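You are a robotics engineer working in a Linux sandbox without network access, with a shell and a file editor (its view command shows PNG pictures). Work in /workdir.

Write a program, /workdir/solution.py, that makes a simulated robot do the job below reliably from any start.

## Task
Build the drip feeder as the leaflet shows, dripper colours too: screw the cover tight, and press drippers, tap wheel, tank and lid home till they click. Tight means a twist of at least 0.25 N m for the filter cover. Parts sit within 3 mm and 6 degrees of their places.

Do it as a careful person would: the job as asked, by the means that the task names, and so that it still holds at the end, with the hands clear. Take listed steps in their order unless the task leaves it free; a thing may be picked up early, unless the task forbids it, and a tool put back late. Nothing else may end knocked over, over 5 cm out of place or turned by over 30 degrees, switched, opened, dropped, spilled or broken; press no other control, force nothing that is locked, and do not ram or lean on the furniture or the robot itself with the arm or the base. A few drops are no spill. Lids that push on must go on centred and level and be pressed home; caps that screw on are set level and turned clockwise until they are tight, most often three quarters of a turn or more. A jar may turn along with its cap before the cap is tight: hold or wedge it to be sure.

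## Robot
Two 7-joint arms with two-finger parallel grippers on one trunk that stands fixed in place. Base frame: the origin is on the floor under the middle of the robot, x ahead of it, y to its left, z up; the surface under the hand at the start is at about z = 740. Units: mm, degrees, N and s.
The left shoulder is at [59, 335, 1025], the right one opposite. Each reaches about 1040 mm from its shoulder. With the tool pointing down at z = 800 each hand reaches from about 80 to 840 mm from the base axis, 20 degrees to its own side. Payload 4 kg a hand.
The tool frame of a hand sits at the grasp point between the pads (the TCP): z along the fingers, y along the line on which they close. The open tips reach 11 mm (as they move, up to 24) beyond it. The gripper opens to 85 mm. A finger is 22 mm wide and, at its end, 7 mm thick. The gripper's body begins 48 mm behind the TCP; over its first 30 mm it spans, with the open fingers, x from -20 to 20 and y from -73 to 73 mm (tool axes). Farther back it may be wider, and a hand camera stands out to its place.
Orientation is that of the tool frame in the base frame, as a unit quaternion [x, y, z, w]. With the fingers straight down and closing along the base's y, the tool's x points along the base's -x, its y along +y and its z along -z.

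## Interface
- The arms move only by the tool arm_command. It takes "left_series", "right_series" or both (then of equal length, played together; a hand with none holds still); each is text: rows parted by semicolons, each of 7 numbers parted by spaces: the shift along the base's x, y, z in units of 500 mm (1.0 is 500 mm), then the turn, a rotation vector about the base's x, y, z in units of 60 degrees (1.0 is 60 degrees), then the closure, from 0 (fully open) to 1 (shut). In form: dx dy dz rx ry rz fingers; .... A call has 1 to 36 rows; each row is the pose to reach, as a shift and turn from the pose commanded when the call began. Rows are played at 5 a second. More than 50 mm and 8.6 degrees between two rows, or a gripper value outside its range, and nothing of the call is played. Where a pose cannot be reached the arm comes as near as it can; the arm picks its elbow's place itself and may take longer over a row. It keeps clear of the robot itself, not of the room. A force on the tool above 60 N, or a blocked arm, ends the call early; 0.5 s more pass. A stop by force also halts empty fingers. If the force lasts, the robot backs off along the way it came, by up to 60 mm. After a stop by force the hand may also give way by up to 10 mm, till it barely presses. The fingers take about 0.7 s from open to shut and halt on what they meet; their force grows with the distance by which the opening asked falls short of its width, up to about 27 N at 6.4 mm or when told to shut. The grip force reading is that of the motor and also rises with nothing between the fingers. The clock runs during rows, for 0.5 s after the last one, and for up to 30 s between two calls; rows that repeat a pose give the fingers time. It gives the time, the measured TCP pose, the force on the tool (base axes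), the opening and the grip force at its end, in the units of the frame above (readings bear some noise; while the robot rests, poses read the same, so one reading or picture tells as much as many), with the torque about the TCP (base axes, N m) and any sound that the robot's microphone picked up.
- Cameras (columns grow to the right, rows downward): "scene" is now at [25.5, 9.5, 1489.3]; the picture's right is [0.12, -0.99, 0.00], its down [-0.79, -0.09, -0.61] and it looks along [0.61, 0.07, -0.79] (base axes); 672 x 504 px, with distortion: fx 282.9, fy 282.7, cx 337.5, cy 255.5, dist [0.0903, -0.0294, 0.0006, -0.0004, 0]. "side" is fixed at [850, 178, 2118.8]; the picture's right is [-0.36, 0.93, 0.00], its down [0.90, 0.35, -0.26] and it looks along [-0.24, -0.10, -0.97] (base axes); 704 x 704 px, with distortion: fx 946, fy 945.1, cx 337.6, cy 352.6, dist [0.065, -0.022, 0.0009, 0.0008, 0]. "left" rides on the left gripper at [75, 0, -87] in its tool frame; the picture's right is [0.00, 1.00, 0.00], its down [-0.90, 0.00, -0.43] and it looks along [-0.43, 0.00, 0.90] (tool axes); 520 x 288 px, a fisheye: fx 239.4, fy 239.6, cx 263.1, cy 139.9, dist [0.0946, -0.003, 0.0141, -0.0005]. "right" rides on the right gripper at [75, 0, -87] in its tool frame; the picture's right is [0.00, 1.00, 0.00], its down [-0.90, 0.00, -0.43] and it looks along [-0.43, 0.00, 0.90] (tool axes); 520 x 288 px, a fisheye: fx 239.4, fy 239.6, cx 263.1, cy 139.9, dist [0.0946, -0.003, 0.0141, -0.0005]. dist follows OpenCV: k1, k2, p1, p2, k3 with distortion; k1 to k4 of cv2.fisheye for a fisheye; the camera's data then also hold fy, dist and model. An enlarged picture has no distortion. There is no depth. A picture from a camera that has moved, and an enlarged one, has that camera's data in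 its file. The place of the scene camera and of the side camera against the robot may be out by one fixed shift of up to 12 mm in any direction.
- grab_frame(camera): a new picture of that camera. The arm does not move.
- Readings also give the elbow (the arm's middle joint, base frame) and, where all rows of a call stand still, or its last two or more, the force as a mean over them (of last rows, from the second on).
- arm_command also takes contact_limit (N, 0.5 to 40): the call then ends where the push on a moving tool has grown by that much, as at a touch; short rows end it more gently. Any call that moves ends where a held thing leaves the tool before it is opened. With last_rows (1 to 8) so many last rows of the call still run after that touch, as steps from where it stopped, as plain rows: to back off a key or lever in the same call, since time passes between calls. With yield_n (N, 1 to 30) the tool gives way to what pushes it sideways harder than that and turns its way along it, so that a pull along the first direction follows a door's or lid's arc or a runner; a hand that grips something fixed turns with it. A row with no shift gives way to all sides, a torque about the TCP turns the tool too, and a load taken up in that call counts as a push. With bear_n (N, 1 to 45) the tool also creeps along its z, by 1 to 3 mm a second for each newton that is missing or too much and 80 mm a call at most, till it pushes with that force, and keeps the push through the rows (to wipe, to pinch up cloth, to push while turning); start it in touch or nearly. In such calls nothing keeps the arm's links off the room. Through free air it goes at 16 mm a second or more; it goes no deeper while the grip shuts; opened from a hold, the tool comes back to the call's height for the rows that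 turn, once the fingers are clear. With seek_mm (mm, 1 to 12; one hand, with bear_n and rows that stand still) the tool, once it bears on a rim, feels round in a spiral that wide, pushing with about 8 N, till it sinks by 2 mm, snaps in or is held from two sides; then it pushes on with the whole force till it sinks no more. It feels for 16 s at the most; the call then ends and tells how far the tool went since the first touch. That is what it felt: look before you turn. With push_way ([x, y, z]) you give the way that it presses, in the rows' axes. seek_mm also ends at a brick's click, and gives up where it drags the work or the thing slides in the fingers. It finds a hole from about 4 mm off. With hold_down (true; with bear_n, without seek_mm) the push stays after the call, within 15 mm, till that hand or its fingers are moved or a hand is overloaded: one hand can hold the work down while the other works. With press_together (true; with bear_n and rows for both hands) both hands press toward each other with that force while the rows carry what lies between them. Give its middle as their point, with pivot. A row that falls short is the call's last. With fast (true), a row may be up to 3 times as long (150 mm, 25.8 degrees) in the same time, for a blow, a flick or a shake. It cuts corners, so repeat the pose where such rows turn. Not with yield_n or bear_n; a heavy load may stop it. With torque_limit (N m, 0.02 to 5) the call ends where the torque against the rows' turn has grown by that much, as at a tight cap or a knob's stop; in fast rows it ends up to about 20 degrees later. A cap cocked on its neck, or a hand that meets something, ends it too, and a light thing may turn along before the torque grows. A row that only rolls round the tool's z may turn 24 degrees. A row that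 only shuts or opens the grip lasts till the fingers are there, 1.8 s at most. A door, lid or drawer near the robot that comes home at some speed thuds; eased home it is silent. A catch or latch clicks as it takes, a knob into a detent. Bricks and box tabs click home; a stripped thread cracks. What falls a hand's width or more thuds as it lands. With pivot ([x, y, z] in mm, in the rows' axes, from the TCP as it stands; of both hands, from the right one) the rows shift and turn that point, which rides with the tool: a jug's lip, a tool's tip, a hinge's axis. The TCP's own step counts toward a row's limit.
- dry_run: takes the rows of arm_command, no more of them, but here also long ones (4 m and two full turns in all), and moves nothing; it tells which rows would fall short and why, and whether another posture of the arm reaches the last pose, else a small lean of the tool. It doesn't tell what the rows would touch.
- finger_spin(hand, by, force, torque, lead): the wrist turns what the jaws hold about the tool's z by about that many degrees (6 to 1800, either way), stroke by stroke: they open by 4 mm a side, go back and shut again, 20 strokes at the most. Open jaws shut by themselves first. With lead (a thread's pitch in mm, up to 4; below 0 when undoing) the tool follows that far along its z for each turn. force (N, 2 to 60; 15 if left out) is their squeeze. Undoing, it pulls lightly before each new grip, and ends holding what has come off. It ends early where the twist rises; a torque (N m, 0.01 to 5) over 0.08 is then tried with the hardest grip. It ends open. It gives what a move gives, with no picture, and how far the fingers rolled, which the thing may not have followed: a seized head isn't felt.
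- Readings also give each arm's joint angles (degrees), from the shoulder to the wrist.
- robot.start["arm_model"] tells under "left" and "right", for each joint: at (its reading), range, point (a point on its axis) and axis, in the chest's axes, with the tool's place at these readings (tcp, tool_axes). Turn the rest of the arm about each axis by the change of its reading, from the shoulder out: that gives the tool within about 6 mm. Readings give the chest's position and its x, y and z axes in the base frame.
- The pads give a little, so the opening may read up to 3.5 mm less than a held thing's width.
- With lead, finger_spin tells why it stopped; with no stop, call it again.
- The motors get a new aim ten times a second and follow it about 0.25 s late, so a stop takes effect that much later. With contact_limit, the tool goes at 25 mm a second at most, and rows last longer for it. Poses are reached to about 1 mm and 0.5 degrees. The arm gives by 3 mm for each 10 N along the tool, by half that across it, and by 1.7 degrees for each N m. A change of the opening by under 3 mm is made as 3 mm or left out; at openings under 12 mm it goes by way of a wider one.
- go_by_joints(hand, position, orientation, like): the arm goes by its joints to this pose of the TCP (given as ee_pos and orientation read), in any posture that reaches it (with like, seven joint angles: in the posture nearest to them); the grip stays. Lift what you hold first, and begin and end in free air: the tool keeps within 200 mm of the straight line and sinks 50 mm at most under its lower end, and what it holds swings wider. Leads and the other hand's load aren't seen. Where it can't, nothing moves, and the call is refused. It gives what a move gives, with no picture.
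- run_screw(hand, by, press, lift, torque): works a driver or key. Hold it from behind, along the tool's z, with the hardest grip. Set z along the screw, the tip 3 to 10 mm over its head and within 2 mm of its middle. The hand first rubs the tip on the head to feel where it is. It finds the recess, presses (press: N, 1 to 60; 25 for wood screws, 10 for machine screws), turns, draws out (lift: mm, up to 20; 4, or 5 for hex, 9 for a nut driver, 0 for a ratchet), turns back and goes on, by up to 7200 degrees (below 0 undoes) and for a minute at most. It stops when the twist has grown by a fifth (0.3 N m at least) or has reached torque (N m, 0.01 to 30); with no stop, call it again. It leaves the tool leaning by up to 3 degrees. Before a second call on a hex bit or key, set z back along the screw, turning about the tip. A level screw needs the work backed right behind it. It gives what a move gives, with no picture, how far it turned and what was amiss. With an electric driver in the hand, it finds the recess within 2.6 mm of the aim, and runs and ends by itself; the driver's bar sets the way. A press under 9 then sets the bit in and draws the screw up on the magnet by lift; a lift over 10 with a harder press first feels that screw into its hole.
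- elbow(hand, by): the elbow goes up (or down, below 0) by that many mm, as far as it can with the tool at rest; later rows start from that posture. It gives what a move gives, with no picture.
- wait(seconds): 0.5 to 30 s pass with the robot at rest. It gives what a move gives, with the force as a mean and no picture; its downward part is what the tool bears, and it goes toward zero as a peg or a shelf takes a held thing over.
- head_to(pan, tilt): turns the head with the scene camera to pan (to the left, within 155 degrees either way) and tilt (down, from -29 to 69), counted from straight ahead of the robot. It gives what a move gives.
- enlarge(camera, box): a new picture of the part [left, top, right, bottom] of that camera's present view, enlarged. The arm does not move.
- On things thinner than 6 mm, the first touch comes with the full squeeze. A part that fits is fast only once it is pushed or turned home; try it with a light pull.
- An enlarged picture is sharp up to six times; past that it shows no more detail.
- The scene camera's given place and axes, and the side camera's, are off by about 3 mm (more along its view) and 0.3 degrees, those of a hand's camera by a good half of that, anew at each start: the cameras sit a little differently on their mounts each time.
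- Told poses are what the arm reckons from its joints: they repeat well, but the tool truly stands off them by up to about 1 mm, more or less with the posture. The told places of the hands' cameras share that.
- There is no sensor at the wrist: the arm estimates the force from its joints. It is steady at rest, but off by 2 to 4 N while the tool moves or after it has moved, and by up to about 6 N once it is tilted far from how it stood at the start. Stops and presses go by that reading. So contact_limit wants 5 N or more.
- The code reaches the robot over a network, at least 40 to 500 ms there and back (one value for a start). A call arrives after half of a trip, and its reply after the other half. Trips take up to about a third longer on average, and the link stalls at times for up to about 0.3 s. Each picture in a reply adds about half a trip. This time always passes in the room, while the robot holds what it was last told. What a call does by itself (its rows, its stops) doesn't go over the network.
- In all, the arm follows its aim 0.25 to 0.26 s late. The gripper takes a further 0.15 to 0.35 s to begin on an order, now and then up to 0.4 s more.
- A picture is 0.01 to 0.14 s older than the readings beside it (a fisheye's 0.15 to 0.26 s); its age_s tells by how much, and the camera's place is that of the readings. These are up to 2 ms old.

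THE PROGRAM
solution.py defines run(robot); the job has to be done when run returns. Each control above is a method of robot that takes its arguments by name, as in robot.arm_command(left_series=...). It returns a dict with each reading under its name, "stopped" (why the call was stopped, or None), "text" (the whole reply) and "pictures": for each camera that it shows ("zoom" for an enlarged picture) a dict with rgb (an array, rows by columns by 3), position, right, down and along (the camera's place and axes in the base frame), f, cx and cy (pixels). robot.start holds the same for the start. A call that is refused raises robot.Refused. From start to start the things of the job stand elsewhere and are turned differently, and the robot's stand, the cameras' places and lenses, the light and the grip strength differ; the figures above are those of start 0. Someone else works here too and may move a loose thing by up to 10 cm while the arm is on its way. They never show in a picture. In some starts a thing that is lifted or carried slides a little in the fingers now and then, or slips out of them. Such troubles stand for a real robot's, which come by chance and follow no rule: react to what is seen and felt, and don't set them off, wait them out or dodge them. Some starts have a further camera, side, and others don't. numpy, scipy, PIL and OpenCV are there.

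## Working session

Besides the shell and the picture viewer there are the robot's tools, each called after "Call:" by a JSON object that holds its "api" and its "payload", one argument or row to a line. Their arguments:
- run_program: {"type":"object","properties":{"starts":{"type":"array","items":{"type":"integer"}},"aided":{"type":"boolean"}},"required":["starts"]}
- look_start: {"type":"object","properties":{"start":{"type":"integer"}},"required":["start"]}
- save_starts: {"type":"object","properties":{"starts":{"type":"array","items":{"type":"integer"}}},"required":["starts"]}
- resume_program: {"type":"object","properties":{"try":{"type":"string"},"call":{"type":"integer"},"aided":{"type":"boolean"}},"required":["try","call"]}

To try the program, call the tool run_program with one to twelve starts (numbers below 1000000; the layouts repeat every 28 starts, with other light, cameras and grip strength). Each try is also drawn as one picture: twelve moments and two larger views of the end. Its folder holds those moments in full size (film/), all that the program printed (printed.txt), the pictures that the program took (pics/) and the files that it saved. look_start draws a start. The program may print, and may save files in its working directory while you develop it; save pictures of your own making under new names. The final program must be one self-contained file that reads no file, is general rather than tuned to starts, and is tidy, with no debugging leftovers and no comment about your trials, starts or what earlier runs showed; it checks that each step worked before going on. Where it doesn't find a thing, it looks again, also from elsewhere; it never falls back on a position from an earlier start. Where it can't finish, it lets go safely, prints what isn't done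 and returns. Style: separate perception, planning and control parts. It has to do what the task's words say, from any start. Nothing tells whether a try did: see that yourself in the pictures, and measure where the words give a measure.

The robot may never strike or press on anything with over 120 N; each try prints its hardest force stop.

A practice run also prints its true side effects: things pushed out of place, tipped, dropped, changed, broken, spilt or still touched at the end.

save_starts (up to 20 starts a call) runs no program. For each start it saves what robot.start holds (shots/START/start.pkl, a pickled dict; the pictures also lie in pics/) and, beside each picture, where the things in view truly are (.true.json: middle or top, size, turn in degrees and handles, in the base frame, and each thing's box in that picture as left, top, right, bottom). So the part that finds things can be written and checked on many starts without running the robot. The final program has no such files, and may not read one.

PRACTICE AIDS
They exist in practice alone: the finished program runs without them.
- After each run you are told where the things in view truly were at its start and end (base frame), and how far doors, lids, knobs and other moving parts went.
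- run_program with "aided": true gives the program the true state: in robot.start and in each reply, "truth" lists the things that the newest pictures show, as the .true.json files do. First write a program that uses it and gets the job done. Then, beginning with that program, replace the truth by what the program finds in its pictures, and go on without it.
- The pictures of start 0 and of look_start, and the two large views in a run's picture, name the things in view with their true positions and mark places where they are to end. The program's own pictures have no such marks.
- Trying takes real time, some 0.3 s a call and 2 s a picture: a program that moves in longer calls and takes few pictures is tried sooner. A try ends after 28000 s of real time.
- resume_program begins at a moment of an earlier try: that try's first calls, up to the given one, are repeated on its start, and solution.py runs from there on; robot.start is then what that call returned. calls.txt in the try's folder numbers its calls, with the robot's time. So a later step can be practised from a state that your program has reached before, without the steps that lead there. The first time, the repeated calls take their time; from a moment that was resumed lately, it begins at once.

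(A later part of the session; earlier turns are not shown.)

View /workdir/tmp/m1.png

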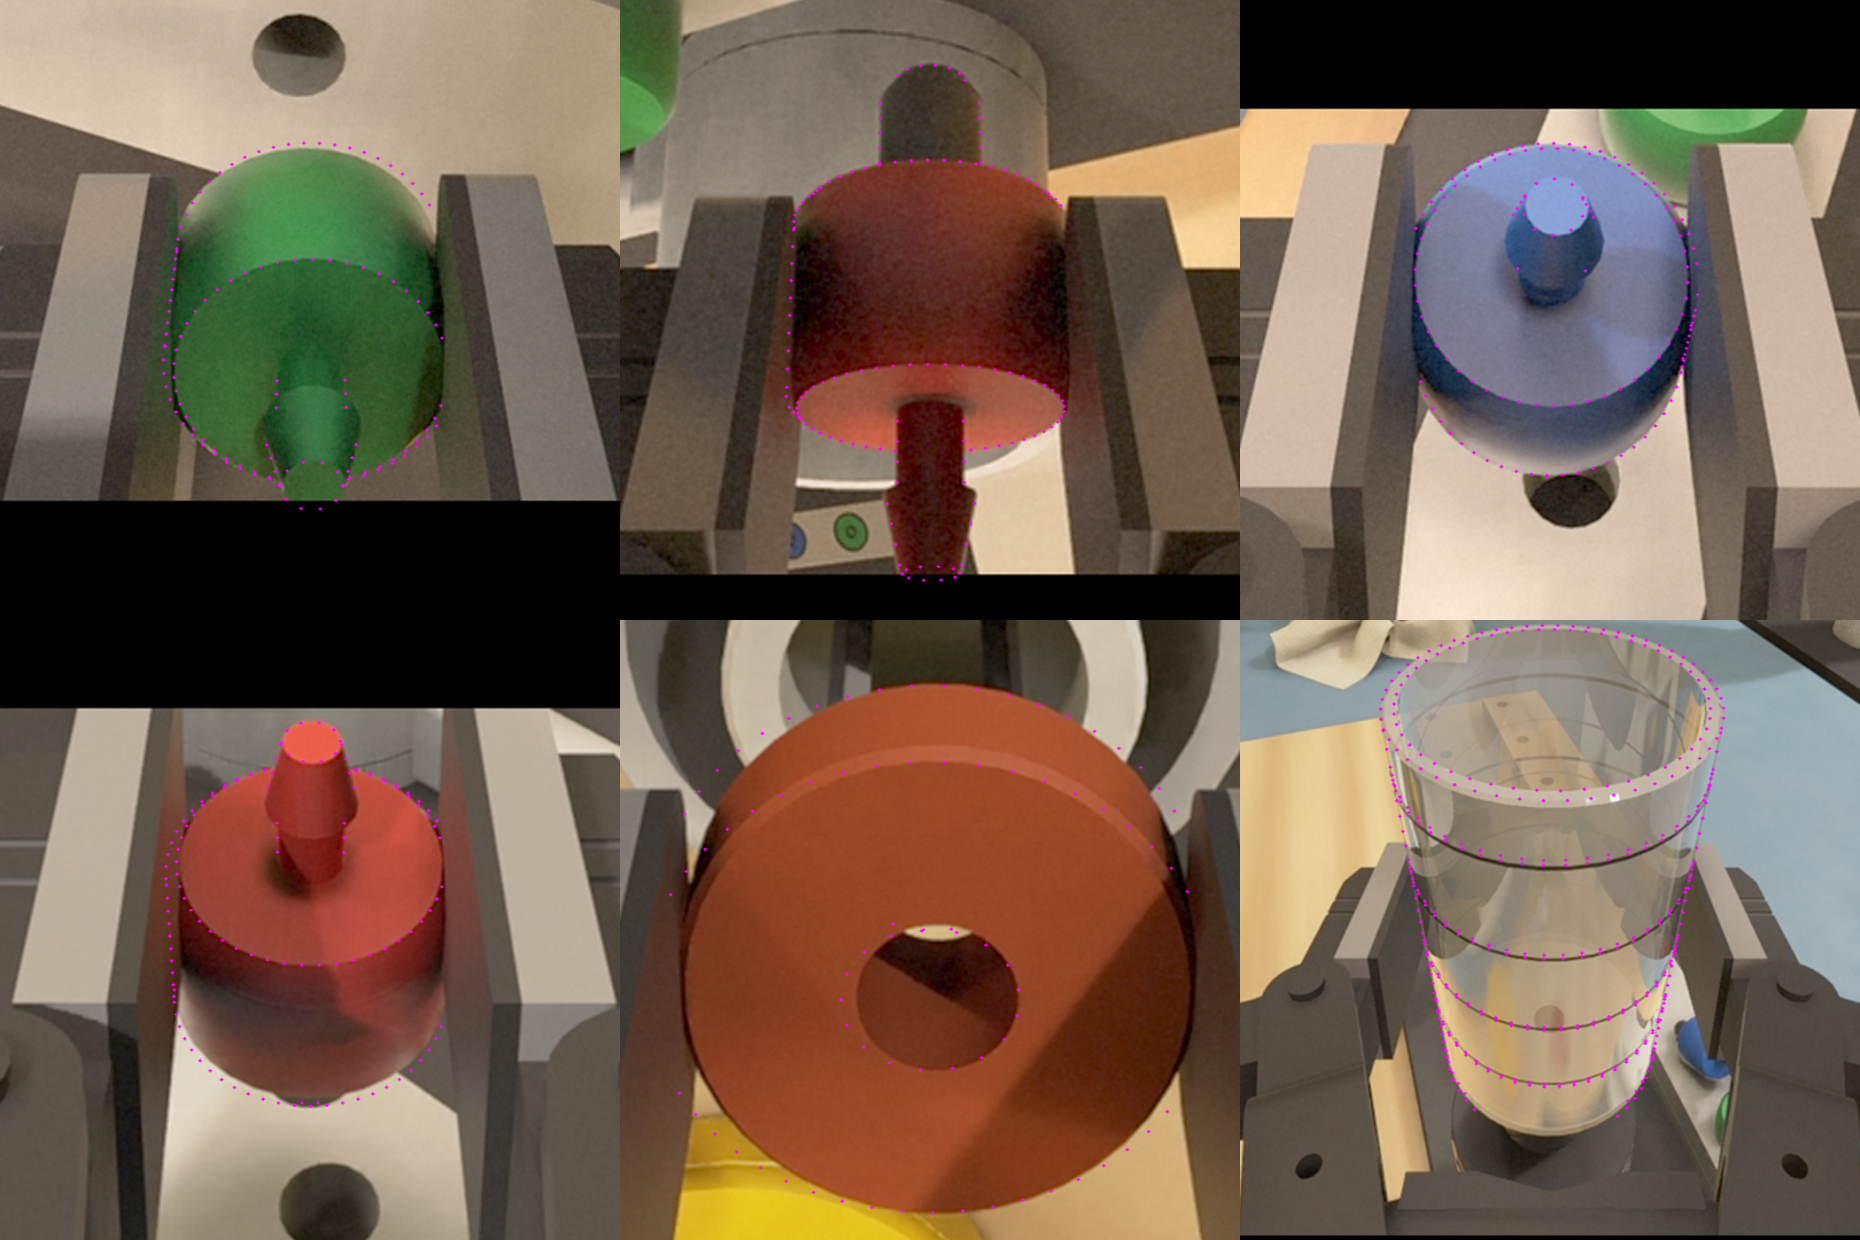

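```bash
cd /workdir && cat mk.sh && wc -l src/*.py && cat src/a_geometry.py src/b_models.py
```

```text
#!/bin/bash
cd /workdir; if [ "$1" = final ]; then cat src/*.py > solution.py; else cat src/*.py tmp/dev.py $1 > solution.py; fi; python3 -c "import ast;ast.parse(open('solution.py').read())"; python3 -m pyflakes solution.py 2>/dev/null
  112 src/a_geometry.py
  435 src/b_models.py
  459 src/c_perception.py
  105 src/d_kinematics.py
  100 src/e1_paths.py
  181 src/e2_grasps.py
  145 src/f_control.py
  199 src/g_task.py
 1736 total
import itertools
from dataclasses import dataclass, field, replace
from functools import cache, cached_property

import cv2
import numpy as np
from scipy import ndimage
from scipy.spatial.transform import Rotation

# ----------------------------------------------------------------------------------------
# Geometry helpers (mm and degrees, base frame)
# ----------------------------------------------------------------------------------------

X, Y, UP = np.eye(3)


def vec(*values):
    return np.array(values, float)


def norm(v):
    return np.sqrt(np.einsum("...i,...i", v, v))


def unit(v):
    v = np.asarray(v, float)
    return v / np.maximum(norm(v), 1e-9)[..., None]


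def cross(a, b):
    return a[..., [1, 2, 0]] * b[..., [2, 0, 1]] - a[..., [2, 0, 1]] * b[..., [1, 2, 0]]


def turn(axis, degrees):
    """Rotation matrix (or a stack of them) about a unit axis."""
    return Rotation.from_rotvec(np.radians(degrees)[..., None] * np.asarray(axis, float)).as_matrix()


def rotvec(matrix):
    return Rotation.from_matrix(matrix).as_rotvec(degrees=True)


def angle_between(a, b):
    return np.degrees(np.arccos(np.clip(np.sum(unit(a) * unit(b), -1), -1, 1)))


def heading(degrees):
    return vec(np.cos(np.radians(degrees)), np.sin(np.radians(degrees)), 0)


def basis(axis):
    """Two unit vectors square to the axis and to each other; the first is level."""
    first = unit(cross(UP, axis)) if abs(axis[2]) < 0.9999 else unit(cross(axis, X))
    return first, cross(axis, first)


def align(a, b):
    """The shortest rotation that takes direction a to direction b."""
    pivot = cross(a, b)
    return turn(unit(pivot) if norm(pivot) > 1e-9 else basis(a)[0], angle_between(a, b))


def circle(centre, axis, radius, count):
    """Points on a circle and the stretch of it that each stands for."""
    first, second = basis(axis)
    angles = (np.arange(count)[:, None] + 0.5) * 2 * np.pi / count
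    return (centre + radius * (np.cos(angles) * first + np.sin(angles) * second),
            (np.cos(angles) * second - np.sin(angles) * first) * radius * 2 * np.pi / count)


def segment(start, end, spacing):
    """Points along a line and the stretch of it that each stands for."""
    count = max(int(norm(end - start) / spacing), 1)
    shares = (np.arange(count)[:, None] + 0.5) / count
    return start + shares * (end - start), np.tile((end - start) / count, (count, 1))


def join(curves):
    return tuple(np.vstack(column) for column in zip(*curves))


@dataclass
class Frame:
    """A rigid pose: origin p and axes R (as columns)."""
    p: np.ndarray
    R: np.ndarray

    def to_world(self, points):
        return np.asarray(points, float) @ self.R.T + self.p

    def to_local(self, points):
        return (np.asarray(points, float) - self.p) @ self.R

    def shifted(self, by):
        return Frame(self.p + by, self.R)

    def turned(self, rotation, about):
        return Frame(about + rotation @ (self.p - about), rotation @ self.R)

    def moved(self, motion):
        return motion @ self

    def __matmul__(self, other):
        return Frame(self.to_world(other.p), self.R @ other.R)

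    def inverse(self):
        return Frame(-self.R.T @ self.p, self.R.T)


def tool_axes(yaw, lean=0.0):
    """Fingers down, leaning towards the heading `yaw`, with the camera on the far side."""
    return turn(UP, yaw) @ turn(Y, -lean) @ np.diag([1.0, -1.0, -1.0])


# ----------------------------------------------------------------------------------------
# Models: solids, the kit's parts, the fixtures and the gripper
# ----------------------------------------------------------------------------------------

TABLE_Z, BOARD_Z = 740.0, 750.0
WORK_LOW, WORK_HIGH = vec(300, -700, TABLE_Z), vec(1000, 760, 1020)


def box_distance(excess):
    return norm(np.maximum(excess, 0)) + np.minimum(excess.max(-1), 0)


class Cylinder:
    def __init__(self, centre, axis, half, radius):
        self.centre, self.axis, self.half, self.radius = centre, axis, half, radius
        self.extent = half * np.abs(axis) + radius * np.sqrt(np.maximum(1 - axis ** 2, 0))

    def distance(self, points):
        offset = points - self.centre
        height = offset @ self.axis
        radius = np.sqrt(np.maximum((offset ** 2).sum(-1) - height ** 2, 0))
        return box_distance(np.stack([radius - self.radius, np.abs(height) - self.half], -1))

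    def corners(self):
        return np.vstack([circle(self.centre + h * self.axis, self.axis, self.radius, 16)[0]
                          for h in (-self.half, self.half)])


class Box:
    SIGNS = np.array(list(itertools.product((-1, 1), repeat=3)))

    def __init__(self, frame, low, high):
        self.half = (vec(*high) - low) / 2
        self.centre, self.R = frame.to_world(self.half + low), frame.R
        self.extent = np.abs(self.R) @ self.half

    def distance(self, points):
        return box_distance(np.abs((points - self.centre) @ self.R) - self.half)

    def corners(self):
        return self.centre + (self.SIGNS * self.half) @ self.R.T

    def edges(self, spacing):
        corners = self.corners()
        return [segment(corners[a], corners[b], spacing) for a, b in itertools.combinations(range(8), 2)
                if a ^ b in (1, 2, 4)]


class Heap:
    """Crumpled cloth, known by the signed distance to its outline on a grid over the table."""
    HEIGHT = 70.0

    def __init__(self, origin, cell, outline_distance):
        self.origin, self.cell, self.outline_distance = origin, cell, outline_distance
        self.extent = vec(*outline_distance.shape, self.HEIGHT / cell) * cell / 2
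        self.centre = vec(*origin, TABLE_Z) + self.extent

    def distance(self, points):
        cells = (points[:, :2] - self.origin).T / self.cell
        outside = ndimage.map_coordinates(self.outline_distance, cells, order=1, mode="nearest")
        return np.maximum(outside, 0.7 * (points[:, 2] - TABLE_Z - np.clip(8 - outside, 0, self.HEIGHT)))


@dataclass(frozen=True, eq=False)
class Shape:
    """A turned part. Heights count from its middle, towards the end that is up when built in."""
    name: str
    sections: tuple   # (from, to, radius at from, radius at to, paint); paint None is the part's colour
    bores: tuple      # (from, to, radius)
    rings: tuple      # (height, radius) of the circles that show as edges
    bevels: tuple = ()  # (height, radius) of the circles that show only against the background
    peg: float = 0.0  # how much of it is in a hole when it stands upright
    lobes: int = 0    # how many lobes its widest section has

    @property
    def half(self):
        return self.sections[-1][1]

    @property
    def radius(self):
        return max(max(section[2:4]) for section in self.sections)

    @property
    def size(self):
        """No point of it lies farther from its middle."""
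        return np.hypot(self.half, self.radius)

    @property
    def long(self):
        return self.half > self.radius

    def width_at(self, height):
        return 2 * max(max(r0, r1) for low, high, r0, r1, _ in self.sections if low <= height <= high)


DRIPPER = Shape("dripper",
                ((-19.5, -18.3, 2.9, 4, "black"), (-18.3, -7.7, 4, 4, "black"), (-7.7, -6.9, 9.7, 10.5, None),
                 (-6.9, 7, 10.5, 10.5, None), (7, 7.8, 10.5, 9.7, None), (7.8, 13.8, 2.4, 2.4, None),
                 (13.8, 19.5, 3.25, 2, None)),
                (), ((-19.6, 2.85), (-7.7, 9.7), (7.8, 9.7), (19.4, 2)), bevels=((-6.9, 10.5), (7, 10.5)), peg=11.8)
WHEEL = Shape("tap wheel",
              ((-7, -3.2, 11.3, 11.3, None), (-3.2, 3.7, 16, 16, None), (3.7, 7, 12, 11.3, None)),
              ((-7, 3, 4),), ((-7, 4), (-6.8, 11.3), (-3.2, 15.95), (3.7, 15.95), (6.8, 11.3)), lobes=8)
SCREEN = Shape("filter screen",
               ((-26, -18, 15, 15, None), (-18, 18, 13.5, 13.5, None), (18, 26, 15, 15, None)),
               ((-26, 26, 11),), ((-25.9, 14.9), (-26, 11), (-18, 14.9), (18, 14.9), (25.9, 14.9), (26, 11)))
SEAL = Shape("orange seal",
             ((-6.5, -5, 9.4, 10.2, None), (-5, -1.4, 10.2, 10.2, None), (-1.4, 6.5, 16, 16, None)),
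             ((-6.5, 6.5, 5),), ((-6.5, 5), (-6.4, 9.4), (-1.3, 15.9), (6.45, 15.9), (6.5, 5)))
COVER = Shape("filter cover",
              ((-24.5, 8, 29.35, 29.35, None), (8, 10.7, 28.8, 28.8, None), (10.7, 24.5, 13, 13, None)),
              ((-24.5, 8, 26.5), (10, 24.5, 8)), ((-24.4, 29.25), (10.55, 28.65), (24.3, 12.7), (24.6, 9)))
TANK = Shape("feed tank",
             ((-59.5, -47.5, 6.9, 6.9, None), (-47.5, -40.5, 10, 27, None), (-40.5, 59.5, 27, 27, None)),
             ((-38, 59.5, 25),),
             ((-59.4, 5.5), (-47.5, 6.9), (-40.4, 27), (-37, 27), (59.5, 27), (59.5, 25),
              *((mark + side, 27) for mark in (-14.9, 6.2, 27.3, 48.4) for side in (-0.5, 0.5))), peg=12)
LID = Shape("tank lid",
            ((-13, -1, 30, 30, None), (-1, 13, 8.8, 8.8, None)),
            ((-13, -4, 27.5),), ((-13.1, 29.95), (-1, 29.75), (-0.9, 8.9), (12.8, 8.45)))

COLOURS = {WHEEL: "yellow", SCREEN: "grey", SEAL: "orange", COVER: "black", TANK: "grey", LID: "yellow"}
DRIPPER_COLOURS = ("red", "green", "blue")
SEARCH_ORDER = (DRIPPER, LID, WHEEL, SEAL, COVER, TANK, SCREEN)   # the plainest to tell come first


@dataclass(frozen=True)
class Fitting:
    """Where a kind of part may be gripped and how it goes in."""
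    bands: tuple     # (from, to, cost) of the stretches of its side that the pads may take
    places: tuple    # of its middle when it is home, in the feeder's frame
    entry: float     # how far above its place it would come to rest on its mate's rim
    push: float      # the force (N) that takes it home, 0 if it is only set down


FITTINGS = {
    DRIPPER: Fitting(((-7.7, 8, 0),), tuple((-40, 100 - 40 * i, 43.7) for i in range(6)), 11.8, 25),
    WHEEL: Fitting(((-3.2, 3.7, 0),), ((35, -60, 45),), 12, 25),
    SCREEN: Fitting(((18, 26, 0),), ((35, 45, 44),), 42, 0),
    SEAL: Fitting(((-1.4, 6.5, 0),), ((35, 45, 71.4),), 5, 0),
    COVER: Fitting(((-10, 8, 0), (10.7, 24.5, 1)), ((35, 45, 70),), 14.5, 0),
    TANK: Fitting(((-25, 5, 0.3), (-5, 25, 0), (15, 45, 0.3)), ((35, 45, 142),), 12, 25),
    LID: Fitting(((-1, 13, 0), (-13, -1, 1)), ((35, 45, 205.5),), 9, 25),
}


@dataclass(eq=False)
class Part:
    shape: Shape
    colour: str
    centre: np.ndarray
    axis: np.ndarray
    spoke: np.ndarray = field(default_factory=lambda: heading(10))   # towards one of its lobes
    score: float = 0.0

    @property
    def name(self):
        return f"{self.colour} dripper" if self.shape is DRIPPER else self.shape.name

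    def at(self, height):
        return self.centre + height * self.axis

    def moved(self, motion):
        return replace(self, centre=motion.to_world(self.centre), axis=motion.R @ self.axis,
                       spoke=motion.R @ self.spoke)

    def solids(self):
        return [Cylinder(self.at((low + high) / 2), self.axis, (high - low) / 2, max(r0, r1))
                for low, high, r0, r1, _ in self.shape.sections]

    def contains(self, points, skin):
        """Which points lie deeper than `skin` in the material."""
        height = (points - self.centre) @ self.axis
        radius = norm(points - self.at(height[..., None]))
        inside = np.zeros(height.shape, bool)
        for low, high, r0, r1, _ in self.shape.sections:
            wall = r0 + (r1 - r0) * (height - low) / (high - low)
            inside |= (height > low + skin / 4) & (height < high - skin / 4) & (radius < wall - skin)
        for low, high, r in self.shape.bores:
            inside &= ~((height > low - skin) & (height < high + skin) & (radius < r + skin))
        return inside

    def hulls(self):
        """For each section, points whose convex hull it is."""
        ring = circle(0, self.axis, 1, 24)[0]
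        return [np.vstack([self.at(low) + r0 * ring, self.at(high) + r1 * ring])
                for low, high, r0, r1, _ in self.shape.sections]

    def footing(self):
        """Points of its skin that it may rest on; upright, its peg is taken to be in a hole."""
        points = np.vstack(self.hulls())
        sunk = self.shape.peg if self.axis[2] > 0.97 else 0
        return points[(points - self.centre) @ self.axis > sunk - self.shape.half - 0.1]

    def patches(self, eye):
        """Convex patches and their paints, in the order in which to paint them."""
        level = (eye - self.centre) @ self.axis
        patches = [(abs(level - (low + high) / 2), hull, paint or self.colour)
                   for hull, (low, high, _, _, paint) in zip(self.hulls(), self.shape.sections)]
        patches = [patch[1:] for patch in sorted(patches, key=lambda patch: -patch[0])]
        end = np.sign(level) * self.shape.half
        return patches + [(circle(self.at(end), self.axis, r, 16)[0], "hollow")
                          for low, high, r in self.shape.bores if end in (low, high) and abs(level) > abs(end)]

    def outline(self, eye):
        """Samples of the edges and limbs that the part itself does not hide."""
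        shape = self.shape
        spacing = shape.radius / 8
        curves = [circle(self.at(h), self.axis, r, max(int(7 * r / spacing), 8)) for h, r in shape.bevels + shape.rings]
        soft = sum(len(points) for points, _ in curves[:len(shape.bevels)])
        level = (eye - self.centre) @ self.axis
        outward = eye - self.at(level)
        for low, high, r0, r1, _ in shape.sections:
            facing = (r0 + (r1 - r0) * (level - low) / (high - low)) / max(norm(outward), 1e-6)
            if abs(facing) < 0.97 and high - low > 3:
                for side in (-1, 1):
                    way = facing * unit(outward) + side * np.sqrt(1 - facing ** 2) * cross(self.axis, unit(outward))
                    curves.append(segment(self.at(low) + r0 * way, self.at(high) + r1 * way, spacing))
        points, stretches = join(curves)
        sight = unit(eye - points)[:, None]
        shown = ~self.contains(points[:, None] + np.geomspace(0.7, 2 * shape.size, 28)[:, None] * sight, 0.2).any(1)
        shown[:soft] &= ~self.contains((points[:, None] + vec(-1.5, -0.5, 0.5)[:, None] * sight)[:soft], 0.04).any(1)
        points, stretches = points[shown], stretches[shown]
        if shape.lobes:
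            return self.lobed(points), 10 * (self.lobed(points + stretches / 10) - self.lobed(points))
        return points, stretches

    def lobed(self, points):
        """Points of the widest section, moved in to the hollows between its lobes."""
        radial = points - self.at(((points - self.centre) @ self.axis)[:, None])
        across = cross(self.axis, self.spoke)
        angle = np.arctan2(radial @ across, radial @ cross(across, self.axis))
        depth = np.clip(1 - 1.35 * np.cos(self.shape.lobes * angle), 0, 2) * (norm(radial) > self.shape.radius - 1)
        return points - depth[:, None] * unit(radial)

    def spins(self):
        """The part as it is and, if it has lobes, turned by shares of a lobe."""
        turns = np.arange(3) * 120 / self.shape.lobes if self.shape.lobes else [0.0]
        return [replace(self, spoke=turn(self.axis, degrees) @ self.spoke) for degrees in turns]


@dataclass
class Fixture:
    """A thing that stands upright and stays where it is."""
    frame: Frame
    score: float = 0.0

    @property
    def centre(self):
        return self.frame.p

    def moved(self, motion):
        return replace(self, frame=motion @ self.frame)

    def box(self, corners):
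        return Box(self.frame, *corners)


class Board(Fixture):
    """The plywood board with its two dripper racks and the tank's stand; z = 0 on its top."""
    colour = "wood"
    SLAB = ((-130, -340, -10), (130, 340, 0))
    BLOCKS = (((-99, -314, 0), (-71, -176, 16)), ((-39, -314, 0), (-11, -176, 16)),
              ((44, 254, 0), (96, 306, 20)))
    HOLES = [((x, y, 16), 4.5) for x in (-85, -25) for y in (-190, -245, -300)] + [((70, 280, 20), 7)]

    def solids(self):
        return [self.box(corners) for corners in (self.SLAB, *self.BLOCKS)]

    def patches(self, eye):
        return [(self.box(self.SLAB).corners(), "wood")]

    def outline(self, eye):
        holes = [circle(self.frame.to_world(centre), UP, radius, 8) for centre, radius in self.HOLES]
        return unhidden(*join(holes + [edge for box in self.solids() for edge in box.edges(12)]), eye, self.solids())


class Feeder(Fixture):
    """The feeder's base; z = 0 under the middle of its plate, the row of holes towards -x."""
    colour = "black"
    PLATE = ((-75, -130, 0), (75, 130, 8))
    MANIFOLD = ((-55, -120, 8), (-25, 120, 36))
    PIPES = (((29, -60, 14), (41, 20, 28)), ((-25, -66, 14), (35, -54, 28)))
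    HOLES = [(-40, 100 - 40 * i, 36) for i in range(6)]
    SPINDLE = (35, -60, 50)
    BOWL = (35, 45, 60)

    def post(self, place, top, radius):
        return Cylinder(self.frame.to_world([*place[:2], (top + 8) / 2]), UP, (top - 8) / 2, radius)

    def solids(self):
        return [self.box(self.PLATE), *map(self.box, self.PIPES), self.post(self.SPINDLE, 38, 11),
                self.post(self.SPINDLE, 50, 4), self.post(self.BOWL, 60, 26), self.box(self.MANIFOLD)]

    def patches(self, eye):
        paints = ("black", "white", "white", "black", "hollow", "hollow", "white")
        return [(solid.corners(), paint) for solid, paint in zip(self.solids(), paints)]

    def outline(self, eye):
        rounds = [(hole, 4.5, 16) for hole in self.HOLES] + [(self.BOWL, 26, 40), (self.BOWL, 21.5, 32)]
        curves = [circle(self.frame.to_world(centre), UP, radius, count) for centre, radius, count in rounds]
        curves += self.box(self.PLATE).edges(12) + self.box(self.MANIFOLD).edges(8)
        return unhidden(*join(curves), eye, self.solids())


class Leaflet(Fixture):
    """The leaflet on its stand; the origin is the middle of the sheet's lower edge."""
    colour = "white"
    WIDTH, LENGTH, LEAN = 420.0, 297.0, 25.8

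    @property
    def sheet(self):
        """Frame of the sheet: z runs up it, y to its left, x into it."""
        return Frame(self.frame.p, self.frame.R @ turn(Y, self.LEAN))

    def face(self):
        return self.sheet.to_world([(0, side * self.WIDTH / 2, up * self.LENGTH)
                                    for side, up in ((1, 0), (-1, 0), (-1, 1), (1, 1))])

    def solids(self):
        half = self.WIDTH / 2
        return [Box(self.sheet, (-3, -half - 3, 0), (25, half + 3, self.LENGTH + 3)),
                self.box(((75, -half, 0), (200, half, 150)))]

    def patches(self, eye):
        return [(self.face(), "white")]

    def outline(self, eye):
        face = self.face()
        return join([segment(a, b, 12) for a, b in zip(face, np.roll(face, 1, 0))])


def unhidden(points, stretches, eye, solids):
    """The samples of an outline that none of the solids hides from the eye."""
    along = (points[:, None] + np.geomspace(1.5, 130, 26)[:, None] * unit(eye - points)[:, None]).reshape(-1, 3)
    hidden = np.zeros(len(along), bool)
    for solid in solids:
        near = np.flatnonzero((np.abs(along - solid.centre) < solid.extent).all(1))
        hidden[near] |= solid.distance(along[near]) < -0.25
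    shown = ~hidden.reshape(len(points), 26).any(1)
    return points[shown], stretches[shown]


@dataclass
class Gripper:
    """The gripper at a pose and an opening."""
    tool: Frame
    opening: float

    @property
    def centre(self):
        return self.tool.p

    def moved(self, motion):
        return replace(self, tool=motion @ self.tool)

    @staticmethod
    def tip(opening):
        """How far the finger tips reach beyond the TCP."""
        return np.sqrt(57.1 ** 2 - (opening / 2 - 5.4) ** 2) - 32.6

    def solids(self):
        tip, inner = self.tip(self.opening), self.opening / 2
        finger = (((-11.5, inner - 0.5, tip - 39), (11.5, inner + 8.5, tip + 0.5)),
                  ((-14, inner + 5, tip - 60), (14, inner + 15, tip - 6)),
                  ((-20, inner - 2, -90), (20, inner + 40, tip - 39)))
        return [Box(Frame(self.tool.p, self.tool.R @ turn(UP, side)), *corners)
                for side in (0, 180) for corners in finger] + [Box(self.tool, (-22, -60, -110), (22, 60, -48))]

    def outline(self, eye):
        """The edges of the pads that the hand's camera sees against the background."""
        tip, inner = self.tip(self.opening), self.opening / 2 + 0.27
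        lines = (((-11, inner, tip - 26), (-11, inner, tip - 5)), ((-6, inner, tip), (6, inner, tip)),
                 ((10.2, inner + 1.5, tip - 0.6), (10.2, inner + 6, tip - 0.6)))
        return join([segment(*self.tool.to_world(vec(1, side, 1) * ends), spacing)
                     for side in (-1, 1) for ends, spacing in zip(lines, (1, 1, 0.3))])

    @classmethod
    def finger_spheres(cls, opening):
        """The fingers as (x, y, z, radius) in the tool frame."""
        tip, inner = cls.tip(opening), opening / 2
        pad = [(x, inner + y, tip - z, 2) for x in (-9, -4.5, 0, 4.5, 9) for y in (2, 5.3)
               for z in (2, 6.5, 12, 18, 26, 35) if abs(x) < 9 or z > 2]
        pad += [(x, inner + 3.7, tip - 3.7, 3.7) for x in (-7.3, 7.3)]
        back = [(x, inner + 10, tip - z, 4) for x in (-4, 4) for z in (10.5, 17, 24, 32)]
        knuckle = [(x, inner + y, tip - z, 8) for x in (-6, 6) for y, z in ((8, 46), (18, 48), (27, 48))]
        link = [(x, inner + 27 + share * (34 - inner), tip - 48 - share * 48, 11)
                for x in (-8, 8) for share in (0.35, 0.7, 1)]
        one = np.array(pad + back + knuckle + link, float)
        return np.vstack([one, one * vec(1, -1, 1, 1)])

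    @staticmethod
    def body_spheres():
        palm = [(0, y, z, 21) for y, z in ((-12, -68), (12, -68), (-25, -88), (25, -88))]
        wrist = [(0, 0, z, r) for z, r in ((-125, 43), (-155, 46), (-190, 50), (-230, 50), (-270, 52), (-310, 56))]
        box = [(-42, y, z, 17) for y in (-8, 8) for z in (-92, -116)]
        camera = [(82, y, -102, 23) for y in (-6, 6)] + [(62, y, -148, 29) for y in (-28, 0, 28)]
        return np.array(palm + wrist + box + camera, float)


@dataclass
class World:
    """What is known of the table."""
    board: Board
    feeder: Feeder
    leaflet: Leaflet
    heaps: list = field(default_factory=list)
    loose: list = field(default_factory=list)
    built: list = field(default_factory=list)

    def floors(self):
        table = Box(Frame(vec(0, 0, TABLE_Z), np.eye(3)), (-2000, -2000, -500), (2000, 2000, 0))
        return [table] + self.board.solids() + self.feeder.solids()

    def solids(self, without=None):
        parts = [solid for part in self.loose + self.built if part is not without for solid in part.solids()]
        return self.floors() + self.leaflet.solids() + parts

    def floor_under(self, points, margin):
        """Height of the highest floor that reaches `margin` past each point on all sides."""
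        heights = np.full(len(points), TABLE_Z)
        low, high = points.min(0), points.max(0)
        for solid in self.floors()[1:]:
            if (solid.centre + solid.extent < low)[:2].any() or (solid.centre - solid.extent > high)[:2].any():
                continue
            over = solid.distance(points * vec(1, 1, 0) + UP * solid.centre[2]) < -margin
            heights[over] = np.maximum(heights[over], solid.centre[2] + solid.extent[2])
        return heights

    def drop_heights(self, part, centres, margin):
        """How far the part would fall from each of these places."""
        points = (part.footing() - part.centre + centres[:, None]).reshape(-1, 3)
        return (points[:, 2] - self.floor_under(points, margin)).reshape(len(centres), -1).min(1)
```

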